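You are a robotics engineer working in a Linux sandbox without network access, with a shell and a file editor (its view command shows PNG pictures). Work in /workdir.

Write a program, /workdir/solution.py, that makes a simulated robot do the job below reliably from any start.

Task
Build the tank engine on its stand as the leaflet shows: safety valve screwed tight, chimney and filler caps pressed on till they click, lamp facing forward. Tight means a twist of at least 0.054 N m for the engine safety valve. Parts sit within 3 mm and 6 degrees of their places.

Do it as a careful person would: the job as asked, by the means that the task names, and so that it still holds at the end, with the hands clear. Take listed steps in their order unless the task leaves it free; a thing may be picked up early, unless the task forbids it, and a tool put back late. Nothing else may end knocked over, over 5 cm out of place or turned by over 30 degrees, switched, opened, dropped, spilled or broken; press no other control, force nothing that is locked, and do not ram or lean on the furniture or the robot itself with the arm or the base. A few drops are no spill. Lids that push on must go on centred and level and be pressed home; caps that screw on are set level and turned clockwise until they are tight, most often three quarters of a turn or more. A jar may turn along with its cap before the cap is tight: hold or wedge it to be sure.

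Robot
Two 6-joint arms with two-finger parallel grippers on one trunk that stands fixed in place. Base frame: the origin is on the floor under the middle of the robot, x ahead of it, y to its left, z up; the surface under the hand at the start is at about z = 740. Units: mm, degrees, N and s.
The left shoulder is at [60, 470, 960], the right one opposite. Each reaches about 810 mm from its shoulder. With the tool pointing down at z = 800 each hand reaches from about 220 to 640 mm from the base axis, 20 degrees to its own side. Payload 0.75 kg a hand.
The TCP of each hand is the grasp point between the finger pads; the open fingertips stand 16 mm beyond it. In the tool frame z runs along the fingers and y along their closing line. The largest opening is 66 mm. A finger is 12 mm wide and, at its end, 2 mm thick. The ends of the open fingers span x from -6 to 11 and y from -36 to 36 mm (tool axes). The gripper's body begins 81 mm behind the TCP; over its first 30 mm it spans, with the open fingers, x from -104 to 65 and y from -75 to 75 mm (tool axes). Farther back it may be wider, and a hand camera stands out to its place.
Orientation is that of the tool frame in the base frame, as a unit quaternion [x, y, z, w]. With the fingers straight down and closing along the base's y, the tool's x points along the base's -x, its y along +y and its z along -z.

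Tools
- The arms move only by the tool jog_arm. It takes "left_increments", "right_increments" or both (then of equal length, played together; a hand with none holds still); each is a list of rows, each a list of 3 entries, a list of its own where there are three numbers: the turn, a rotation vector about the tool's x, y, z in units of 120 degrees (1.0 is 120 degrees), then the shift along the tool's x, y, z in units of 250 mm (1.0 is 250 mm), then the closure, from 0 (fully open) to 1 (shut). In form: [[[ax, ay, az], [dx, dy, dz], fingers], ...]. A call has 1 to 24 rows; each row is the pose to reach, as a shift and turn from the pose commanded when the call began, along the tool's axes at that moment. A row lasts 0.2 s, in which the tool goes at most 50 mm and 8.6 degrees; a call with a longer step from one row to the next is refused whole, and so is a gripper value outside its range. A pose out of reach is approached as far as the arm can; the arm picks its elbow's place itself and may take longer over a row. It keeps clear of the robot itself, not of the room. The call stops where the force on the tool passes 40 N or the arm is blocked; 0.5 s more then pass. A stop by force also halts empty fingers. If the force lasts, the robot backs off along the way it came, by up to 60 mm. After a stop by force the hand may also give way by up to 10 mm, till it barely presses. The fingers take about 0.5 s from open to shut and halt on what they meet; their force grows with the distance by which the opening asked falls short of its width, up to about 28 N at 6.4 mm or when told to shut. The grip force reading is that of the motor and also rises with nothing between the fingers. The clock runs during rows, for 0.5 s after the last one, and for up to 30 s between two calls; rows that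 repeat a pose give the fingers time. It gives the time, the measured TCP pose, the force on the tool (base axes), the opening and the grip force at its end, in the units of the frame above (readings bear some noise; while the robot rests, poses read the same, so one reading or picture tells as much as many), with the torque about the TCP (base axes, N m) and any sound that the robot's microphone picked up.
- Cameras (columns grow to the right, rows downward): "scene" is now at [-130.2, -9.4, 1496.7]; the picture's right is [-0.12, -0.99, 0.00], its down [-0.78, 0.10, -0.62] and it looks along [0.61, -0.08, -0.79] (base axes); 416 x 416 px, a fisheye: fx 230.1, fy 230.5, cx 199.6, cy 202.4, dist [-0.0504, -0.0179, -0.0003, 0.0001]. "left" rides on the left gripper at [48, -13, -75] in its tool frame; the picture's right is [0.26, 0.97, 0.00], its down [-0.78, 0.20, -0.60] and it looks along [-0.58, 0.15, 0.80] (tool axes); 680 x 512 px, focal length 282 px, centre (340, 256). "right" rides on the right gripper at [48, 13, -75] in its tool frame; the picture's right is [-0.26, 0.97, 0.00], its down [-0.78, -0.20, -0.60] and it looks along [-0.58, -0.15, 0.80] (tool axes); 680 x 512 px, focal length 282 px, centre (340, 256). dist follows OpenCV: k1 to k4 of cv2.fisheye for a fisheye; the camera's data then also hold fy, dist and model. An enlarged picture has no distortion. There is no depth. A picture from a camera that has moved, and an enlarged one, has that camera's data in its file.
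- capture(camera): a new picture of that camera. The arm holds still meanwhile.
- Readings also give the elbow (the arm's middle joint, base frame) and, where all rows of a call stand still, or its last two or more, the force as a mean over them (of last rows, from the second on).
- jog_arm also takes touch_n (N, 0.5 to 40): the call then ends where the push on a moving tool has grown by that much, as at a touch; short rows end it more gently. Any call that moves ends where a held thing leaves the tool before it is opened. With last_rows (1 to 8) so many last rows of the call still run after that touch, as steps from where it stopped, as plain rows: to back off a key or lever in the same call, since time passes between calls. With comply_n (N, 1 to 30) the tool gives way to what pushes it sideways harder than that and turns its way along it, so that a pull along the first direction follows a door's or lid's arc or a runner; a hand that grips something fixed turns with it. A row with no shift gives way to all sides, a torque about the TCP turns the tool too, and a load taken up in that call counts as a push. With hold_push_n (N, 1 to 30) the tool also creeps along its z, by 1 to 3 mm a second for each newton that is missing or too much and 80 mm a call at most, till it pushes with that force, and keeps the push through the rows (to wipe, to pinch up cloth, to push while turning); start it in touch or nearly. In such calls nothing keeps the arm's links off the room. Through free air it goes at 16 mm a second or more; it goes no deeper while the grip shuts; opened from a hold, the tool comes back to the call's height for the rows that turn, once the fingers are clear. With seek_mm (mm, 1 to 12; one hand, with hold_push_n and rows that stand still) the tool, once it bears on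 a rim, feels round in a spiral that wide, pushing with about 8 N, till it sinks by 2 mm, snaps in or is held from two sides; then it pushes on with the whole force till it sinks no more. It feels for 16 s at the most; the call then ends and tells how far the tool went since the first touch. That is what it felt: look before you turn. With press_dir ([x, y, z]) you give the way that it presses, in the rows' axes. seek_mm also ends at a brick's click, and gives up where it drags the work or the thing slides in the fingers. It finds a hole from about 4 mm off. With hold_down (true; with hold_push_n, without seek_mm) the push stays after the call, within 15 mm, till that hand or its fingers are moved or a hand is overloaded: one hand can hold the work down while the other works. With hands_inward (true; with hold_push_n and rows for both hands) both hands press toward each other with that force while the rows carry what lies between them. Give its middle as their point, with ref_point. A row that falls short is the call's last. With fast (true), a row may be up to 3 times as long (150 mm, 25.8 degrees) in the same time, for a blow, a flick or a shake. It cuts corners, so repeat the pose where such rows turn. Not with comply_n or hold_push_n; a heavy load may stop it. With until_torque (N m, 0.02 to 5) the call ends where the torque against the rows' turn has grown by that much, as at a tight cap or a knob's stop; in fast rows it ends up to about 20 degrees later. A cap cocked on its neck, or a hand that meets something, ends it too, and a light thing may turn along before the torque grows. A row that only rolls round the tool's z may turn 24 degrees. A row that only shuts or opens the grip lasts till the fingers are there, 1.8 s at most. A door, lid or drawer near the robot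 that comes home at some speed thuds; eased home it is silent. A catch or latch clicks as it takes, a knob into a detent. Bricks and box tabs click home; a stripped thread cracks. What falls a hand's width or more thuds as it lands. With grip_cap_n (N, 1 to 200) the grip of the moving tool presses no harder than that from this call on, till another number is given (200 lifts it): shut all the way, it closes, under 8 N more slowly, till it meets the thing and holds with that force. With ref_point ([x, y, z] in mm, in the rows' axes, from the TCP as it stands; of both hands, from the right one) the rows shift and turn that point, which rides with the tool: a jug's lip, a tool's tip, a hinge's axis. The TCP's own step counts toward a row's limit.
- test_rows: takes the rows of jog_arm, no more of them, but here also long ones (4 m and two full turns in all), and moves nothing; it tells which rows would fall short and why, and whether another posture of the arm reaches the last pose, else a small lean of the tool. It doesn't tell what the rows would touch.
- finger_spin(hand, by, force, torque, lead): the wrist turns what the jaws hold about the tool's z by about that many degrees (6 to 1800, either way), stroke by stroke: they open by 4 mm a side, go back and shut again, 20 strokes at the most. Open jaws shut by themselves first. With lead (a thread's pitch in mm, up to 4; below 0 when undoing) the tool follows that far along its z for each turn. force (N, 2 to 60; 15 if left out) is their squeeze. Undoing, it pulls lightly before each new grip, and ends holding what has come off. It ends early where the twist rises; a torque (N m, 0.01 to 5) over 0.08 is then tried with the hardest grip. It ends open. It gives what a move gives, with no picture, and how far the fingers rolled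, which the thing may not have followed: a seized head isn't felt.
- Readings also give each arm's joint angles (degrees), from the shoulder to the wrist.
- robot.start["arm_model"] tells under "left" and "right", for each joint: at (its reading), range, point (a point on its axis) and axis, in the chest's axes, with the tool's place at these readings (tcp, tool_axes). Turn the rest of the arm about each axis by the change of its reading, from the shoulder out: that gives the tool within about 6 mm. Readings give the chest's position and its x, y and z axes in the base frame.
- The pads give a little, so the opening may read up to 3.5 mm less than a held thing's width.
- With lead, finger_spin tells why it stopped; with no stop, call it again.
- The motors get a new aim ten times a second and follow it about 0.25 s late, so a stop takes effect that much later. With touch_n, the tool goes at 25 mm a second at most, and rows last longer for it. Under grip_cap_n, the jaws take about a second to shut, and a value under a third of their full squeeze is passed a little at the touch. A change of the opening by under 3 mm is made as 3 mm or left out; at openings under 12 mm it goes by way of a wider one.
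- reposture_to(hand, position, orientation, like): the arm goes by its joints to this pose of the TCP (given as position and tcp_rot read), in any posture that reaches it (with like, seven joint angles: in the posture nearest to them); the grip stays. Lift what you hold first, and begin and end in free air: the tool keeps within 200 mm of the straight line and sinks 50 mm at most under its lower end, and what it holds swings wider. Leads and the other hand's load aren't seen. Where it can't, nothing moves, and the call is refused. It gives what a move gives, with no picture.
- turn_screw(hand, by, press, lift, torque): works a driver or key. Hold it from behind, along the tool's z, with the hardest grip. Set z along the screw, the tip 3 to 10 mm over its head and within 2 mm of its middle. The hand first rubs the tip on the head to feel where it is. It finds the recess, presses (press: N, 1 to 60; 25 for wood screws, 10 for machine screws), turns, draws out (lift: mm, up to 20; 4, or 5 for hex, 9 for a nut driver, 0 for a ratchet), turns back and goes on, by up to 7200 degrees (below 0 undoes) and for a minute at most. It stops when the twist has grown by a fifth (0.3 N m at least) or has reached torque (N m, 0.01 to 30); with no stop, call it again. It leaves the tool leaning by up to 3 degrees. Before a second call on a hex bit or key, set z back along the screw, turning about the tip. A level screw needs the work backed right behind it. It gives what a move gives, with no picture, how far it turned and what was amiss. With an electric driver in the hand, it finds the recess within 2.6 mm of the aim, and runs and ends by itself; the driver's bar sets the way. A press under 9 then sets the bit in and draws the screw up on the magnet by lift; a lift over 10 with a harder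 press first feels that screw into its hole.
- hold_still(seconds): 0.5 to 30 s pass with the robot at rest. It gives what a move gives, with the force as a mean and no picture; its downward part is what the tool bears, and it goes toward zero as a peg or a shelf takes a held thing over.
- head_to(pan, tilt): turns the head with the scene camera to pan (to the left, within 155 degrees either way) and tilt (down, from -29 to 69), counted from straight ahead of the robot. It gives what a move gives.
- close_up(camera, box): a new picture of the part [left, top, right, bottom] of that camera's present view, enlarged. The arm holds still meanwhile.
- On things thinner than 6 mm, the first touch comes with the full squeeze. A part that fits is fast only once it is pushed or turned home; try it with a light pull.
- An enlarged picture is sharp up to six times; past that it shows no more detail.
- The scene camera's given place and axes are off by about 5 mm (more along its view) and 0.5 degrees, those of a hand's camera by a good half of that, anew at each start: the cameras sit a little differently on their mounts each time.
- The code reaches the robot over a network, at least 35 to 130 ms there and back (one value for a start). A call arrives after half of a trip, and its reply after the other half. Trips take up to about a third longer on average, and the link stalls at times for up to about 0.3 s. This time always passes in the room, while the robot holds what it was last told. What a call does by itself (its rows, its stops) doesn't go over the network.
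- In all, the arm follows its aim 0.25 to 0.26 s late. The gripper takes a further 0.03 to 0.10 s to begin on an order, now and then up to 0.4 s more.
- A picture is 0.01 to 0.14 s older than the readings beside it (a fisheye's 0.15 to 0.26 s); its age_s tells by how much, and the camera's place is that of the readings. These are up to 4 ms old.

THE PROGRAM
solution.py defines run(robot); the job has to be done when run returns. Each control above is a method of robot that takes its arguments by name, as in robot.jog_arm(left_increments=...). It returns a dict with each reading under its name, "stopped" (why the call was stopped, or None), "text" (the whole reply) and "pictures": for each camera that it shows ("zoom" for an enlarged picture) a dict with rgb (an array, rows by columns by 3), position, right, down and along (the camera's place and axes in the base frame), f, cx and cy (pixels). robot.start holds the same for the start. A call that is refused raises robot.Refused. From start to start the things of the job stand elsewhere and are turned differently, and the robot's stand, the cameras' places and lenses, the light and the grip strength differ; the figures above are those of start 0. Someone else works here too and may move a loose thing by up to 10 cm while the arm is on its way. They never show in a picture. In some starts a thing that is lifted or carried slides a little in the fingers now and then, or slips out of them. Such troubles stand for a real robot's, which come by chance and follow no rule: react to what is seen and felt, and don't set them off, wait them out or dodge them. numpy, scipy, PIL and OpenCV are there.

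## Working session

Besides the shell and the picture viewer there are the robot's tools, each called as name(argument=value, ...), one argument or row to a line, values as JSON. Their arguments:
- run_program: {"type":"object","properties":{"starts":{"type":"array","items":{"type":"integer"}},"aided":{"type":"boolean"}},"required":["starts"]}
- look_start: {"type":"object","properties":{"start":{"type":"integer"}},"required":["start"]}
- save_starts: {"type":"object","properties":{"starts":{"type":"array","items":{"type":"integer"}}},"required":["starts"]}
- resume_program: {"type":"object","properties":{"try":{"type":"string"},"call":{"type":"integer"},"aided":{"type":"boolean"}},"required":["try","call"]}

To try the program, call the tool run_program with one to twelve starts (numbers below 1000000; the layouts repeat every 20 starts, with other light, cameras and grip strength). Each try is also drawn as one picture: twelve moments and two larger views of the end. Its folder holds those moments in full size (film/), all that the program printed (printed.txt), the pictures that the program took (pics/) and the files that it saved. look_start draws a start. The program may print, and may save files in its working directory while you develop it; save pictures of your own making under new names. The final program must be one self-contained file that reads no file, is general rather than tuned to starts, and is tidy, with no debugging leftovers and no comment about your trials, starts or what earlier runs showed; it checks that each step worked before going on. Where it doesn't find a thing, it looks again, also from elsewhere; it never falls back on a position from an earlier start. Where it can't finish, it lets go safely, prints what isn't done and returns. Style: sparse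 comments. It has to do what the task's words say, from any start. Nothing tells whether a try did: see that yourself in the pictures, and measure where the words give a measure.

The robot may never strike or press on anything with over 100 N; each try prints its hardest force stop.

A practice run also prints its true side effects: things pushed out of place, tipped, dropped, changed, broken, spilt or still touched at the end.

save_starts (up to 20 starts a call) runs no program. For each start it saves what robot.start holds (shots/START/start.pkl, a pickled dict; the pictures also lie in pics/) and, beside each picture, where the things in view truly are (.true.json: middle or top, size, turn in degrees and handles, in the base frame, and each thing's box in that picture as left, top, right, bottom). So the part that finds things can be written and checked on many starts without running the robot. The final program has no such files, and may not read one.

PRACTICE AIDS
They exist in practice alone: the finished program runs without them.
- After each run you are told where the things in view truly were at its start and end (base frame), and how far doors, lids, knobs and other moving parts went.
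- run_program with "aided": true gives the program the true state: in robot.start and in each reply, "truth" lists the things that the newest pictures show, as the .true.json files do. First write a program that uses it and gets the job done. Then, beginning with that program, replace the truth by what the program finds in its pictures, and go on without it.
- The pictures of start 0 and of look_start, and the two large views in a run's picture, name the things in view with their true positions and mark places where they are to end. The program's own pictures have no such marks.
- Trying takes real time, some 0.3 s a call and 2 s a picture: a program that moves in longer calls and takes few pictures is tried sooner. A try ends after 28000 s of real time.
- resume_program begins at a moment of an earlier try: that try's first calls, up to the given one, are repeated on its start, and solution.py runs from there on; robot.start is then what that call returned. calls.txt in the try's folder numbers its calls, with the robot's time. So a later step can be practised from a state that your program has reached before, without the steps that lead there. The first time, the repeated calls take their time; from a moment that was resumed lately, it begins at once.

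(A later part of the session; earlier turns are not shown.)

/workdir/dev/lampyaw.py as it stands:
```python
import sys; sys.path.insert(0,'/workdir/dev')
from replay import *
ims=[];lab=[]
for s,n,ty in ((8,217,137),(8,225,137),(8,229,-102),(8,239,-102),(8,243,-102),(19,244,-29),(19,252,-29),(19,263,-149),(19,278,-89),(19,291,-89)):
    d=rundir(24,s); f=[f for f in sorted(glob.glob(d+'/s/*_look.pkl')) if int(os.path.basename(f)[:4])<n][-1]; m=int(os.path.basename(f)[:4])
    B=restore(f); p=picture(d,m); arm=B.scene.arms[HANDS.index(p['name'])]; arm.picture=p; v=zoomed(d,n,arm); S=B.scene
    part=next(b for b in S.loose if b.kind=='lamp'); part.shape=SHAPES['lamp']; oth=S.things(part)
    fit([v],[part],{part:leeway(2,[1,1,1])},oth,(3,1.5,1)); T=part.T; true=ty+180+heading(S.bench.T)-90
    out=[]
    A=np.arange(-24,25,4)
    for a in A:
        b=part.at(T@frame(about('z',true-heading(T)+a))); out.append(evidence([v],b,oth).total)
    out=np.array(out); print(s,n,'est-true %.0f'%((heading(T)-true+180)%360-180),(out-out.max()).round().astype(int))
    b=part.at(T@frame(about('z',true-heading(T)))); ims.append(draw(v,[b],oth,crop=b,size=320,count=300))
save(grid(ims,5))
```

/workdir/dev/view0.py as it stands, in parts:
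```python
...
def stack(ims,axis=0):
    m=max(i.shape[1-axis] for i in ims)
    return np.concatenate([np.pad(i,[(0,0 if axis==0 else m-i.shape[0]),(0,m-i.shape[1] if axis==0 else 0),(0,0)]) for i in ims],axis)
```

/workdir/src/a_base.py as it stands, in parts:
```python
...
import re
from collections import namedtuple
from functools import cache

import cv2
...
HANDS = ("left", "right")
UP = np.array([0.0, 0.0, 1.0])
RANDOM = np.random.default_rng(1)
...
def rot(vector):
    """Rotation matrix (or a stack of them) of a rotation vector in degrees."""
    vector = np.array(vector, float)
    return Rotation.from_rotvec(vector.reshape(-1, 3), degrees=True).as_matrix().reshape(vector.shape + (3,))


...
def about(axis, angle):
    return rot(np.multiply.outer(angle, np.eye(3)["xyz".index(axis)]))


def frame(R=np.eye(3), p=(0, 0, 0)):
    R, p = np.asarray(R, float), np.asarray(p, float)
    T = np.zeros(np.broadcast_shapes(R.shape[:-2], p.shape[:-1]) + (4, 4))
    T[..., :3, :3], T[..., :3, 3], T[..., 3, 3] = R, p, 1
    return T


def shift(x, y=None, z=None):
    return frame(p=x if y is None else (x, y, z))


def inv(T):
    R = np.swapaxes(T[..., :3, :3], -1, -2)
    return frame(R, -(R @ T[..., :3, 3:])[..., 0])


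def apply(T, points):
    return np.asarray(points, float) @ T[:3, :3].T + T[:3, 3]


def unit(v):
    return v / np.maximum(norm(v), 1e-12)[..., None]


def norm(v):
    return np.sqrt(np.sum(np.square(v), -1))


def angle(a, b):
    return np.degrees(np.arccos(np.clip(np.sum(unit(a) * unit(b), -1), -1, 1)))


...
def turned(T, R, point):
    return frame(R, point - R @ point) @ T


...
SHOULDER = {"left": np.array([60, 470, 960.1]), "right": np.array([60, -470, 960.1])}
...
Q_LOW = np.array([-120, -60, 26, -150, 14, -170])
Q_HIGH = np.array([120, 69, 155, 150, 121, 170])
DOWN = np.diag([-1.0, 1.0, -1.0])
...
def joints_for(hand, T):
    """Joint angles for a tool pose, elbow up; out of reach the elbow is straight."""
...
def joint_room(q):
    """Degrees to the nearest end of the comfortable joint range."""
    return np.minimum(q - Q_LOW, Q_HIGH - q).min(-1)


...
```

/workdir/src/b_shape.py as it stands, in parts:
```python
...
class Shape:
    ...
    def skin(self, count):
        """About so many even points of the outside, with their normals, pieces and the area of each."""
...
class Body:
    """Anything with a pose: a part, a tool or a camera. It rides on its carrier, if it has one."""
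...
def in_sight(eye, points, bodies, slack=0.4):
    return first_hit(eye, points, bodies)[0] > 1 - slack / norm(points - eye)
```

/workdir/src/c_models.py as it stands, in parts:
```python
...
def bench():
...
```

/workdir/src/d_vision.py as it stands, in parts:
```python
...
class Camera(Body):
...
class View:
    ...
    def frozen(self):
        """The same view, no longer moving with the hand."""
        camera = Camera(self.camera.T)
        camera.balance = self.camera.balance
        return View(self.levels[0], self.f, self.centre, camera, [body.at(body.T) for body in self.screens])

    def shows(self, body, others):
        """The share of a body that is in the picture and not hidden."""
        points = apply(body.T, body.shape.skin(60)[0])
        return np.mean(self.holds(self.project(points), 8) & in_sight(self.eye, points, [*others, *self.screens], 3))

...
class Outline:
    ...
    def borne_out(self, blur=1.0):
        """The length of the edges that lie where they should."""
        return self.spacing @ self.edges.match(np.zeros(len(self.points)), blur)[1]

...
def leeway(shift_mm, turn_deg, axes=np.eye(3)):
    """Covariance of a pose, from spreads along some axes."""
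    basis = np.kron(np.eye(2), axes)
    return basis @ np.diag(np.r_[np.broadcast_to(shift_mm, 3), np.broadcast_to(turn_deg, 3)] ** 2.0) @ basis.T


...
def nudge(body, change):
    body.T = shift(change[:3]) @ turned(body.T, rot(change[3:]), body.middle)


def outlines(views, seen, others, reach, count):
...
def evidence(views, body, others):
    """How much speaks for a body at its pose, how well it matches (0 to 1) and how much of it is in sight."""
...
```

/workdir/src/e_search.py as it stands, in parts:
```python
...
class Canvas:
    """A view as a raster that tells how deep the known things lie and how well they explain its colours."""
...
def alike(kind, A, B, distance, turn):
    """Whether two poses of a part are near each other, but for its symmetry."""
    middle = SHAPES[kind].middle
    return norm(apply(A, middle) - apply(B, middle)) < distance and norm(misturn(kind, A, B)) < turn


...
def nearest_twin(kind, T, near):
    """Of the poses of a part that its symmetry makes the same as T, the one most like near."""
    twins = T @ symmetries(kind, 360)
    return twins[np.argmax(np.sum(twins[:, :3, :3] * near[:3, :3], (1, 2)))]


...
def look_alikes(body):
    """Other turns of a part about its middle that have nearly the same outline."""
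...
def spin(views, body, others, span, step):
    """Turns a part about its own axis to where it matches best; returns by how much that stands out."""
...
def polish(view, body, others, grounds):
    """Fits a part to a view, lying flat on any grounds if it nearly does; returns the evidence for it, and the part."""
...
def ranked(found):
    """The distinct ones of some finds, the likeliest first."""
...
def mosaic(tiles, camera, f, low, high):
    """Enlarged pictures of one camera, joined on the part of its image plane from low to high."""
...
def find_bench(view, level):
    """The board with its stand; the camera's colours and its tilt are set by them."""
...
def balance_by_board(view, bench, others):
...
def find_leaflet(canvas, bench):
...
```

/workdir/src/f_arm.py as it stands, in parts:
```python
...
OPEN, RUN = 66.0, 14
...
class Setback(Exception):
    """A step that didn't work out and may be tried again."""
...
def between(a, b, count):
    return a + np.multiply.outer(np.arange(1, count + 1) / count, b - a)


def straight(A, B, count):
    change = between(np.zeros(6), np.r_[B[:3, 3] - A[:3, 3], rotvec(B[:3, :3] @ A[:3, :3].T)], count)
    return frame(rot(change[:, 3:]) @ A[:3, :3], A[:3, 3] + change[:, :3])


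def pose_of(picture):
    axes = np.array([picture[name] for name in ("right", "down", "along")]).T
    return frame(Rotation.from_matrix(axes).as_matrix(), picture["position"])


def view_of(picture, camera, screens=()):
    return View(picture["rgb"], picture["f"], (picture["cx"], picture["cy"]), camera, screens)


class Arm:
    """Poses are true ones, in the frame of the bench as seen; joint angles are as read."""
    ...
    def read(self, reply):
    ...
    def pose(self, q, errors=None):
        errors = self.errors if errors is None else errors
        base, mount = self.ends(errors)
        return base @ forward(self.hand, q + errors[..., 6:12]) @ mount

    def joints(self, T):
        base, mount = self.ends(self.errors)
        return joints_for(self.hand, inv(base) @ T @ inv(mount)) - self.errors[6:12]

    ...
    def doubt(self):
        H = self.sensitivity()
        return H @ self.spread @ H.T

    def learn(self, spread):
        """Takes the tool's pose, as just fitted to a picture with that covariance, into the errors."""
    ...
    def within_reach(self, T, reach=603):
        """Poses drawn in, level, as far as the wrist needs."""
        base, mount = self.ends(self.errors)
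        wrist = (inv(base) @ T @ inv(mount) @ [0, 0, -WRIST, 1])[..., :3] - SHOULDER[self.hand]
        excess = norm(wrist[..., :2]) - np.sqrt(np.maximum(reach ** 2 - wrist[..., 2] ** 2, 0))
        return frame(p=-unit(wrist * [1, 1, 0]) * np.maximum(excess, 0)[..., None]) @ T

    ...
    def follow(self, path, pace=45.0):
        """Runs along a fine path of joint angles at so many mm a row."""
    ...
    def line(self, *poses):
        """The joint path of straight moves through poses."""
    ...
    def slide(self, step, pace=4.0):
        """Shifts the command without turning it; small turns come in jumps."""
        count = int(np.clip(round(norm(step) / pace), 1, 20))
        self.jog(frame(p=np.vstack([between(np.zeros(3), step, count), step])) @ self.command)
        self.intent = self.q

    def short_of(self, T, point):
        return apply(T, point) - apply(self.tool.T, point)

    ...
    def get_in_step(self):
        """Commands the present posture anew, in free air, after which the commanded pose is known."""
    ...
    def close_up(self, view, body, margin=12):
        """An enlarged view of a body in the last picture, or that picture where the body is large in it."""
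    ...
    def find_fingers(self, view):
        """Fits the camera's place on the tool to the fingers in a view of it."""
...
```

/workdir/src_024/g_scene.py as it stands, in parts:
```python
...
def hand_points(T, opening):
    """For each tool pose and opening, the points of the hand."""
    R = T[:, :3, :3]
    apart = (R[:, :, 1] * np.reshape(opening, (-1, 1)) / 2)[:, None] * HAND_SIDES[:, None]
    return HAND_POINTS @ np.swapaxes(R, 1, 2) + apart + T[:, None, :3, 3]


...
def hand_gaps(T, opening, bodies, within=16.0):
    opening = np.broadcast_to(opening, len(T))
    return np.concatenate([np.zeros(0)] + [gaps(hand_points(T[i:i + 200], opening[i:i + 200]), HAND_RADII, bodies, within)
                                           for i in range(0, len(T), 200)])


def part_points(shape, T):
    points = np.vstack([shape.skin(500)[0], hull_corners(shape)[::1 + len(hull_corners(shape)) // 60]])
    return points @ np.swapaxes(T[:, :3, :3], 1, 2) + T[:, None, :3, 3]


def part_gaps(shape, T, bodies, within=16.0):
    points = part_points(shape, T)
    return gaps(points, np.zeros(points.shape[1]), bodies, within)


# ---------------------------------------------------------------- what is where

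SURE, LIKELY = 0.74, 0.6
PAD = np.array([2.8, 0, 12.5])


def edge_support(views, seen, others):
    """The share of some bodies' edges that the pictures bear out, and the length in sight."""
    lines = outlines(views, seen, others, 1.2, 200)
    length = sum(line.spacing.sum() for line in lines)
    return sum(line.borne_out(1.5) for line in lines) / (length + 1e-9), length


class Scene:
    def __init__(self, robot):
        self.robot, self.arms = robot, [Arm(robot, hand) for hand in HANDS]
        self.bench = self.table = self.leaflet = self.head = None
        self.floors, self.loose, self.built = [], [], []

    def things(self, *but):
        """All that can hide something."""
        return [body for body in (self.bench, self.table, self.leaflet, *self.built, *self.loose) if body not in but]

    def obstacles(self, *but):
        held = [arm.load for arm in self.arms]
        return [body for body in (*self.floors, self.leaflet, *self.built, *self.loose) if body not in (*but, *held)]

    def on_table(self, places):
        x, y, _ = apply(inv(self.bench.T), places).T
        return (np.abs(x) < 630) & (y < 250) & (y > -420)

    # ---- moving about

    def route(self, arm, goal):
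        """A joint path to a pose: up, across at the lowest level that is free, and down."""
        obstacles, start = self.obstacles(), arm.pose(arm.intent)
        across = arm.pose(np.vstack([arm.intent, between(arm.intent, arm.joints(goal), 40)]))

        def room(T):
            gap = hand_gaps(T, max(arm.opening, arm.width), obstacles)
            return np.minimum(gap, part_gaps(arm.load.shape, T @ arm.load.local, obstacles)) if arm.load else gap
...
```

```bash
cd /workdir; python3 - <<'EOF'
s=open('src/g_scene.py').read()
head=s[:s.index('# ---------------------------------------------------------------- what is where')]
new=head+'''# ---------------------------------------------------------------- what is where

SURE, LIKELY = 0.7, 0.56
PAD = np.array([2.8, 0, 12.5])


def edge_support(views, seen, others):
    """The share of some bodies' edges that the pictures bear out."""
    lines = outlines(views, seen, others, 1.2, 200)
    return sum(line.borne_out(1.5) for line in lines) / (sum(line.spacing.sum() for line in lines) + 1e-9)


def doubtful(part):
    return part.carrier is None and len(part.sights) < (3 if part.rivals else 1)


class Scene:
    """The things on the table and the arms among them.

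    A loose part has the sights along which a hand has seen it, and rivals: other poses that it may have, in its own
    frame, each with the evidence that it lacks."""

    def __init__(self, robot):
        self.robot, self.arms = robot, [Arm(robot, hand) for hand in HANDS]
        self.bench = self.table = self.leaflet = self.head = self.last_loss = None
        self.floors, self.loose, self.built = [], [], []

    def things(self, *but):
        """All that can hide something."""
        return [body for body in (self.bench, self.table, self.leaflet, *self.built, *self.loose) if body not in but]

    def obstacles(self, *but):
        held = [arm.load for arm in self.arms]
        return [body for body in (*self.floors, self.leaflet, *self.built, *self.loose) if body not in (*but, *held)]

    def missing(self):
        kinds = [part.kind for part in self.loose + self.built]
        return [kind for kind, count in KIT.items() for _ in range(count - kinds.count(kind))]

    def forget(self, part):
        self.loose.remove(part)
        self.last_loss = part.middle

    def over_engine(self, places):
        x, y, z = apply(inv(self.bench.T), places).T
        return (np.abs(x) < 130) & (np.abs(y) < 50) & (z > 40)

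    def grounds(self, part):
        """What a part lies on, where that is known."""
        return [] if self.built and self.over_engine(part.middle) else [self.bench, self.table]

    # ---- moving about

    def route(self, arm, goal):
        """A joint path to a pose: up, across at the lowest level that is free, and down."""
        obstacles, start = self.obstacles(), arm.pose(arm.intent)
        across = arm.pose(np.vstack([arm.intent, between(arm.intent, arm.joints(goal), 40)]))

        def room(T):
            gap = hand_gaps(T, max(arm.opening, arm.width), obstacles)
            return np.minimum(gap, part_gaps(arm.load.shape, T @ arm.load.local, obstacles)) if arm.load else gap

        lowest = hand_points(across, OPEN)[..., 2].min(1)
        if arm.load:
            lowest = np.minimum(lowest, part_points(arm.load.shape, across @ arm.load.local)[..., 2].min(1))
        needed = np.repeat(np.minimum([room(across[:1])[0], 13.5, room(across[-1:])[0]], [4, 13.5, 4]) - 1.5, [6, 21, 6])
        found = []
        for slant in (0, 1):
            for level in self.bench.T[2, 3] + np.array([25, 50, 80, 110, 150, 190, 230, 290]):
                ways = UP + slant * across[:, :3, 2] * [1, 1, 0] / np.minimum(across[:, 2:3, 2], -0.7)
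                raised = frame(p=np.maximum(level - lowest, 0)[:, None] * ways) @ across
                poses = np.vstack([straight(start, raised[0], 12), raised, straight(raised[-1], goal, 12)])
                reach = np.interp(np.arange(65), [0, 12, 52, 64], [603, 594, 594, 603])
                path = np.clip(arm.joints(arm.within_reach(poses, reach)), Q_LOW - 8, Q_HIGH + 4)
                found.append(((room(arm.pose(path[::2])) - needed).min(), path))
                if found[-1][0] > 0:
                    return path
        spare, path = max(found, key=lambda f: f[0])
        if spare < -3:
            raise Setback("there is no free way for the hand")
        return path

    def steady(self, arm):
        """Has an arm that was stopped rise clear and get in step again."""
        if not arm.in_step:
            if self.bench:
                arm.slide(arm.short_of(arm.within_reach(shift(0, 0, 45) @ arm.tool.T, 596), PAD), pace=10)
            arm.get_in_step()

    def park(self, arm):
        self.steady(arm)
        q = joints_for(arm.hand, frame(DOWN, SHOULDER[arm.hand] * [1, 1.15, 1] + [280, 0, 70]))
        if norm(q - arm.q) > 8:
            arm.follow(self.route(arm, arm.pose(q)) if self.bench else between(arm.intent, q, 40))

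    def travel(self, arm, goal):
        self.park(next(other for other in self.arms if other is not arm))
        self.steady(arm)
        arm.follow(self.route(arm, arm.within_reach(goal, 600)))

    def peer(self, aim, distance=140, toward=None, arms=None, count=4000):
        """Takes a hand, and returns it, to where its camera sees a body well: along a direction or else aslant and anew."""
        points = apply(aim.T, aim.shape.skin(40)[0]) if aim.shape else aim.middle[None]
        distance += 1.2 * aim.shape.radius if aim.shape else 0
        R = about("z", RANDOM.uniform(0, 360, count)) @ rot(RANDOM.normal(0, 21, (count, 3)) * [1, 1, 0]) @ DOWN
        away = RANDOM.uniform(1, 2.2, count)
        rays = unit(RANDOM.uniform([-0.3, -0.6, 1], [0.3, -0.3, 1], (count, 3))) * distance * away[:, None]
        found = []
        for arm in arms or self.arms:
            T = frame(R, aim.middle - np.einsum("nij,nj->ni", R, apply(arm.camera.local, rays)))
            q, eyes = arm.joints(T), (T @ arm.camera.local)[:, :3, 3]
            sights = aim.middle - eyes
            cost = np.abs(q - arm.q).max(1) / 60 + 2 * away + np.where(joint_room(q) > 6, 0, np.inf)
            cost += np.abs(angle(sights, -UP) - 38) / 12 if toward is None else angle(sights, toward) / 8
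            for seen in aim.sights[-3:]:
                cost += 5 * np.maximum(1 - angle(sights, seen) / 50, 0)
            best = np.argsort(cost)[:200]
            best = best[np.isfinite(cost[best]) & (hand_gaps(T[best], arm.opening, self.obstacles(), 25.0) > 20)]
            found += [(cost[i] - 6 * in_sight(eyes[i], points, self.things(aim), 5).mean(), arm, T[i]) for i in best[:30]]
        if not found:
            raise Setback(f"no hand gets a view of the {aim.kind}")
        _, arm, goal = min(found, key=lambda f: f[0])
        self.travel(arm, goal)
        return arm

    # ---- the head's camera

    def overview(self):
        """The whole table, joined from enlarged pictures, with the arms out of the way."""
        for arm in self.arms:
            self.park(arm)
        if self.head is None:
            self.robot.head_to(pan=0, tilt=50)
        picture = self.robot.capture(camera="scene")["pictures"]["scene"]
        given = Camera(pose_of(picture))
        area = np.stack(np.meshgrid(np.arange(230, 830, 20), np.arange(-690, 600, 20), [740, 830]), -1).reshape(-1, 3)
        flat = apply(inv(given.T), area)
        flat = flat[:, :2] / flat[:, 2:]
        slant = np.arctan(norm(flat))
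        bent = slant * np.polyval([*picture.get("dist", [])[::-1], 1], slant ** 2)
        pixels = unit(flat) * bent[:, None] * picture["f"] + [picture["cx"], picture["cy"]]
        tiles = []
        for cell in np.unique((pixels - pixels.min(0)) // 64, axis=0):
            corner = np.clip(pixels.min(0) + 64 * cell - 3, 0, np.array(picture["rgb"].shape[1::-1]) - 70).astype(int)
            zoom = self.robot.close_up(camera="scene", box=[*corner.tolist(), *(corner + 70).tolist()])["pictures"]["zoom"]
            tiles.append(view_of(zoom, Camera(pose_of(zoom))))
        view = mosaic(tiles, given, 1100, flat.min(0), flat.max(0))
        view.screens = [Body("shroud", SHAPES["shroud"], arm.tool.T) for arm in self.arms]
        view.camera = self.head = self.head or given
        return view

    def find_fixtures(self):
        for _ in range(3):
            self.head = None
            view = self.overview()
            self.bench = find_bench(view, 749)
            if self.bench:
                self.table = Body("table", SHAPES["table"], self.bench.T)
                self.floors = [self.table] + [Body(kind, SHAPES[kind], self.bench.T) for kind in ("board", "fixtures")]
                self.leaflet = find_leaflet(Canvas(view, [self.bench, self.table], 4), self.bench)
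                return view
        raise Setback("the stand isn't in sight")

    def search(self, canvas, kind, others, centre, reach):
        """The likeliest poses of a part within reach of a centre, on the table or on the engine."""
        def on_table(places):
            x, y, _ = apply(inv(self.bench.T), places).T
            return (norm(places - centre) < reach) & (np.abs(x) < 630) & (y < 250) & (y > -420)

        def on_engine(places):
            return (norm(places - centre) < reach) & self.over_engine(places)

        level = self.bench.T[2, 3]
        found = search(canvas, kind, others, [self.bench, self.table], level - 4, on_table)
        for height in (61, 90, 119) if len(self.built) > 2 else ():
            found += search(canvas, kind, others, [], level + height, on_engine, 2)
        return ranked(found)

    def find_parts(self, view, step, reach=np.inf):
        """Searches a picture for the parts whose places aren't known; returns those that it finds."""
        canvas, count = Canvas(view, self.things(), step), len(self.loose)
        for kind in self.missing():
            found = self.search(canvas, kind, self.things(), view.eye, reach)
            if found and found[0][0].match > LIKELY and found[0][0].total > 0:
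                part = found[0][1]
                poses = [other.T for _, other in found[1:4] if norm(other.middle - part.middle) < 25] + look_alikes(part)
                part.rivals = [(0, inv(part.T) @ T) for T in poses]
                self.loose.append(part)
                canvas.add(part)
        return self.loose[count:]

    # ---- the hands' cameras

    def look(self, arm, fingers=False):
        """A picture from a hand, whose true pose is then learnt from the bench and the engine in it."""
        view = arm.view()
        if fingers:
            arm.find_fingers(view)
        self.locate(arm, view)
        return view.frozen()

    def locate(self, arm, view):
        tool, spread = arm.tool, arm.doubt()
        blur = np.sqrt(np.trace(spread[:3, :3])) + 3 * np.sqrt(np.trace(spread[3:, 3:]))
        marks = [self.bench] + [part for part in self.built if part.shape.radius > 40]
        free = {tool: spread} | {part: leeway(0.3, 0.2) for part in marks if part.kind == "chassis"}
        start, others = {body: body.local for body in free}, self.things(*marks)
        if blur > 6:
            large, found = marks + [part for part in self.loose if part.shape.radius > 25], []
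            for attempt in range(10):
                tool.local = start[tool]
                nudge(tool, 0.8 * bool(attempt) * RANDOM.multivariate_normal(np.zeros(6), spread))
                fit([view], large, {tool: 4 * spread}, (), np.geomspace(1.5 * blur, 2.5, 4), 100, start)
                found.append((edge_support([view], large, []), tool.local))
                if found[-1][0] > 0.66:
                    break
            tool.local = max(found, key=lambda f: f[0])[1]
            spreads = fit([view], marks, free, others, (4, 2, 1.2), 400, start)
        else:
            spreads = fit([view], marks, free, others, (3 + 1.5 * blur, 2, 1.2), 400, start, guesses=400)
        if edge_support([view], marks, others) > 0.5:
            arm.learn(spreads[tool])
            balance_by_board(view, self.bench, self.things(self.bench))
        else:
            for body, local in start.items():
                body.local = local

    def calibrate(self, arm):
        """Learns an arm's errors from views of the bench, and its camera's place from its fingers in them."""
        side = np.sign(SHOULDER[arm.hand][1])
        middle = self.bench.T[:3, 3] + [-40, 0, 0]
        for opening, out, toward in ((50, 230, (1, -0.5, -1.6)), (28, 120, (0, -1, -1.3)), (12, 200, (0.5, 0.6, -1.6))):
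            arm.opening, spot = opening, shift(middle + [0, side * (out + max(0, -side * middle[1])), 0])
            with suppress(Setback):
                self.look(self.peer(Body("bench", None, spot), 240, np.multiply(toward, [1, side, 1]), [arm]), fingers=True)

    def confirm(self, arm, view, part):
        """Fits a loose part to a hand's view, weighing its rivals and, if it matches badly, all around; False if it's gone."""
        others, near = self.things(part), arm.close_up(view, part)

        def weigh(handicap, T):
            proof, body = polish(near, part.at(T), others, self.grounds(part.at(T)))
            return proof._replace(total=proof.total - handicap), body

        found = ranked([weigh(handicap, part.T @ D) for handicap, D in [(0, np.eye(4))] + part.rivals])
        if found[0][0].match < SURE:
            canvas = Canvas(view, others, 1 if part.shape.radius < 30 else 2)
            wider = self.search(canvas, part.kind, others, part.middle, 130 + part.shape.radius)
            if wider and wider[0][0].match > 0.5:
                fresh = wider[0][1]
                near = arm.close_up(view, fresh) if norm(fresh.middle - part.middle) > 6 else near
                found = ranked(found + [weigh(6, T) for T in [body.T for _, body in wider[:3]] + look_alikes(fresh)])
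        proof, best = found[0]
        stayed = alike(part.kind, best.T, part.T, 5, 10)
        if proof.match < (0.45 if stayed and part.sights else LIKELY):
            self.forget(part)
            return False
        part.T = nearest_twin(part.kind, best.T, part.T)
        part.sights = part.sights[0 if stayed else -1:] + [best.middle - view.eye]
        part.rivals = [(proof.total - other.total, inv(part.T) @ body.T) for other, body in found[1:4]
                       if proof.total - other.total < np.clip(0.15 * proof.total, 12, 40) and norm(body.middle - best.middle) < 25]
        return True

    def inspect(self, arm, aim):
        """Looks with a hand at its aim, at the other parts in doubt that show well, and for missing ones."""
        view = self.look(arm)
        for part in list(self.loose):
            sight = part.middle - view.eye
            telling = norm(sight) < 230 + 3 * part.shape.radius and all(angle(sight, seen) > 25 for seen in part.sights)
            if part is aim or doubtful(part) and telling and view.shows(part, self.things(part)) > 0.8:
                self.confirm(arm, view, part)
        for part in self.find_parts(view, 1, 450) if self.missing() else ():
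            self.confirm(arm, view, part)

    def survey(self, kinds):
        """Has a near look at each part in doubt, and at all the table while one of some kinds is missing."""
        spots = list(apply(self.bench.T, [(x * s, y, 0) for y, s in ((-130, 1), (110, -1)) for x in range(-480, 481, 240)]))
        if self.last_loss is not None:
            spots = sorted(spots + [self.last_loss] * 2, key=lambda spot: norm(spot - self.last_loss))
        spots, seen = [Body("table", None, shift(spot)) for spot in spots], []
        for _ in range(60):
            parts, wanting = [part for part in self.loose if doubtful(part)], set(kinds) & set(self.missing())
            if not parts and not (wanting and spots):
                break
            aim = max(parts, key=lambda part: part.middle[1]) if parts else spots.pop(0)
            try:
                aim.sights = aim.sights if parts else seen[-1:]
                arm = self.peer(aim, 140 if parts else 220)
                seen.append(aim.middle - arm.camera.middle)
                self.inspect(arm, aim)
            except Setback:
                aim.sights.append(-UP)
        if set(kinds) & set(self.missing()):
            self.find_parts(self.overview(), 2)

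    def look_at_load(self, arm):
        """Learns how the held part sits in the fingers; False if that is other than thought."""
        part, view = arm.load, self.look(arm)
        near, others, axes, start = arm.close_up(view, part), self.things(part), arm.tool.T[:3, :3], part.T
        fit([near], [part], {part: leeway([1, 0.5, 1], [1.5, 4, 1.5], axes)}, others, (3, 1.5, 1))
        proof = evidence([near], part, others)
        poses = [part.T @ D for _, D in part.rivals]
        if proof.match < SURE:
            pad = apply(arm.tool.T, PAD)
            poses += [shift(0, 0, -slide) @ turned(start, rot(turn * axes[:, 1]), pad)
                      for turn in (0, -12, 12, -28, 28) for slide in (0, 6)]
        needed = proof.total + np.clip(0.1 * proof.total, 10, 40)
        for other in [part.at(T) for T in poses]:
            fit([near], [other], {other: leeway([3, 0.7, 3], [2, 10, 2], axes)}, others, (7, 3.5, 2, 1), 150)
            proof = evidence([near], other, others)
            if proof.total > needed and proof.match > LIKELY:
                part.T, part.rivals, needed = other.T, [], proof.total
        if part.kind == "lamp":
            spin([near], part, others, 180, 20)
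            spin([near], part, others, 12, 2)
        return alike(part.kind, part.T, start, 3, 7)
'''
open('src/g_scene.py','w').write(new)
s=open('src/a_base.py').read()
s=s.replace('from collections import namedtuple\n','from collections import namedtuple\nfrom contextlib import suppress\n')
open('src/a_base.py','w').write(s)
EOF
python3 dev/lampyaw.py; cat dev/reg.py | head -50
```

```text
8 217 est-true 16 [-16 -14 -13 -11  -6  -6   0  -3  -6  -9  -9 -13 -14]
8 225 est-true 13 [-18 -14 -15 -14 -10  -5   0  -4  -9 -11 -11 -12 -13]
8 229 est-true 12 [-19 -17 -16 -12 -10  -5   0  -5  -8 -10 -12 -14 -14]
8 239 est-true 12 [-14 -15 -13 -13  -9  -4   0  -1  -7  -8 -11 -13 -14]
8 243 est-true 12 [-18 -16 -12 -10  -8  -5   0  -1  -5  -9 -10 -13 -16]
19 244 est-true -1 [-14 -10  -7  -7  -6  -4   0  -3  -8  -8 -12 -13 -14]
19 252 est-true -1 [-10  -7  -4  -2  -3  -4   0  -2  -4  -8  -8 -11 -11]
19 263 est-true -1 [-13 -12 -13 -10  -8  -4   0  -5  -7  -9 -10 -13 -15]
19 278 est-true -1 [ -8  -4  -7  -7  -5  -2   0  -4  -6  -5  -7 -10  -9]
19 291 est-true -1 [-13 -11 -11 -11  -7  -4   0  -5  -8  -8 -11 -12 -13]
"""registers survey runs against their truth: bench, bodies, cameras -> dev/reg/N.pkl"""
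import sys; sys.path.insert(0,'/workdir/dev')
from dv import *
def loadreg(s):
    R=pickle.load(open(f'/workdir/dev/reg/{s}.pkl','rb')); L=pickle.load(open(R['log'],'rb'))
    B=[Body(k,SHAPES[k],T) for k,T in R['B']]; cam=Camera(R['C'])
    V=[mkview(l['pic'],cam) for l in L if l['tag']=='tile']; H=[]
    for i,T in R['tools'].items():
        tool,c,F=hand_bodies(L[i]['h'],66,T); H.append((L[i],tool,[mkview(L[j]['pic'],c,F) for j in (i,i+1)]))
    return B,V,H,L
if __name__=='__main__':
  os.makedirs('dev/reg',exist_ok=True); rng=np.random.default_rng(0)
  for s in map(int,sys.argv[1:]):
    log=sorted(glob.glob(f'/workdir/runs/01[012]_start{s}/log.pkl'))[-1]; L=pickle.load(open(log,'rb')); T=truths(L)
    cam=Camera(campose(L[1]['pic'])); C0=cam.T
    V=[mkview(l['pic'],cam) for l in L if l['tag']=='tile']
    B=[truth_body(x) for x in T if x['tilt']<4 or (x['name']=='wheelset' and abs(x['centre'][2]-770)<1.5)]
    fit(V,B,{cam:leeway(5,.5)},reaches=(16,8,4,2),count=100)
    bench=max((Body('bench',SHAPES['bench'],frame(about('z',90),[x,y,749])) for x in (430,480,530) for y in range(-180,121,50)),key=lambda b:support(V[2:4]+V[8:10],[b]))
    fit(V,[bench]+B,{cam:leeway(5,.5)},reaches=(3,2,1),homes={cam:C0})
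    for b in B: fit(V,[b],{b:leeway([1,1,.2],[.2,.2,2])},B+[bench],reaches=(2,1))
    for x in T:
        if any(norm(b.middle-x['centre'])<6 for b in B): continue
        best=[]
        for az in range(0,360,20):
            b=truth_body(x,az)
            if b.kind=='wheelset': b.T=turned(b.T,rot(b.T[:3,0]*(az-170)/8),b.middle)
            W=[v for v in V if v.holds(v.project(b.middle),20)]
            fit(W,[b],{b:leeway(2,15)},B+[bench],reaches=(5,3,1.5),count=100); best.append((support(W,[b],B+[bench]),az,b))
        B.append(max(best,key=lambda t:t[0])[2])
    tools={}
    for i,l in enumerate(L):
        if l['tag']!='base': continue
        tool,c,F=hand_bodies(l['h']); tool.T=campose(l['pic'])@inv(c.local); T0=tool.T
        v=mkview(l['pic'],c,F); S=[bench]+[b for b in B if b.shape.radius>25]; best=(0,T0)
        for k in range(12):
            tool.T=T0
            if k: nudge(tool,np.r_[0,0,0,rng.normal(0,2.5,3)])
            fit([v],S,{tool:leeway(8,3)},reaches=(35,16,7,3),count=100,homes={tool:T0})
            q=support([v],S)
            if q>best[0]: best=(q,tool.T)
            if q>.68: break
        tool.T=best[1]; fit([v,mkview(L[i+1]['pic'],c,F)],[bench]+B,{tool:leeway(8,3)},reaches=(2,1),homes={tool:T0})
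        if best[0]>.6: tools[i]=tool.T
    print(s,bench.T[:2,3],offset(cam,C0),len(B),len(tools),'%.2f'%support(V,[bench]),flush=True)
    pickle.dump(dict(log=log,B=[(b.kind,b.T) for b in [bench]+B],C=cam.T,tools=tools),open(f'dev/reg/{s}.pkl','wb'))
```

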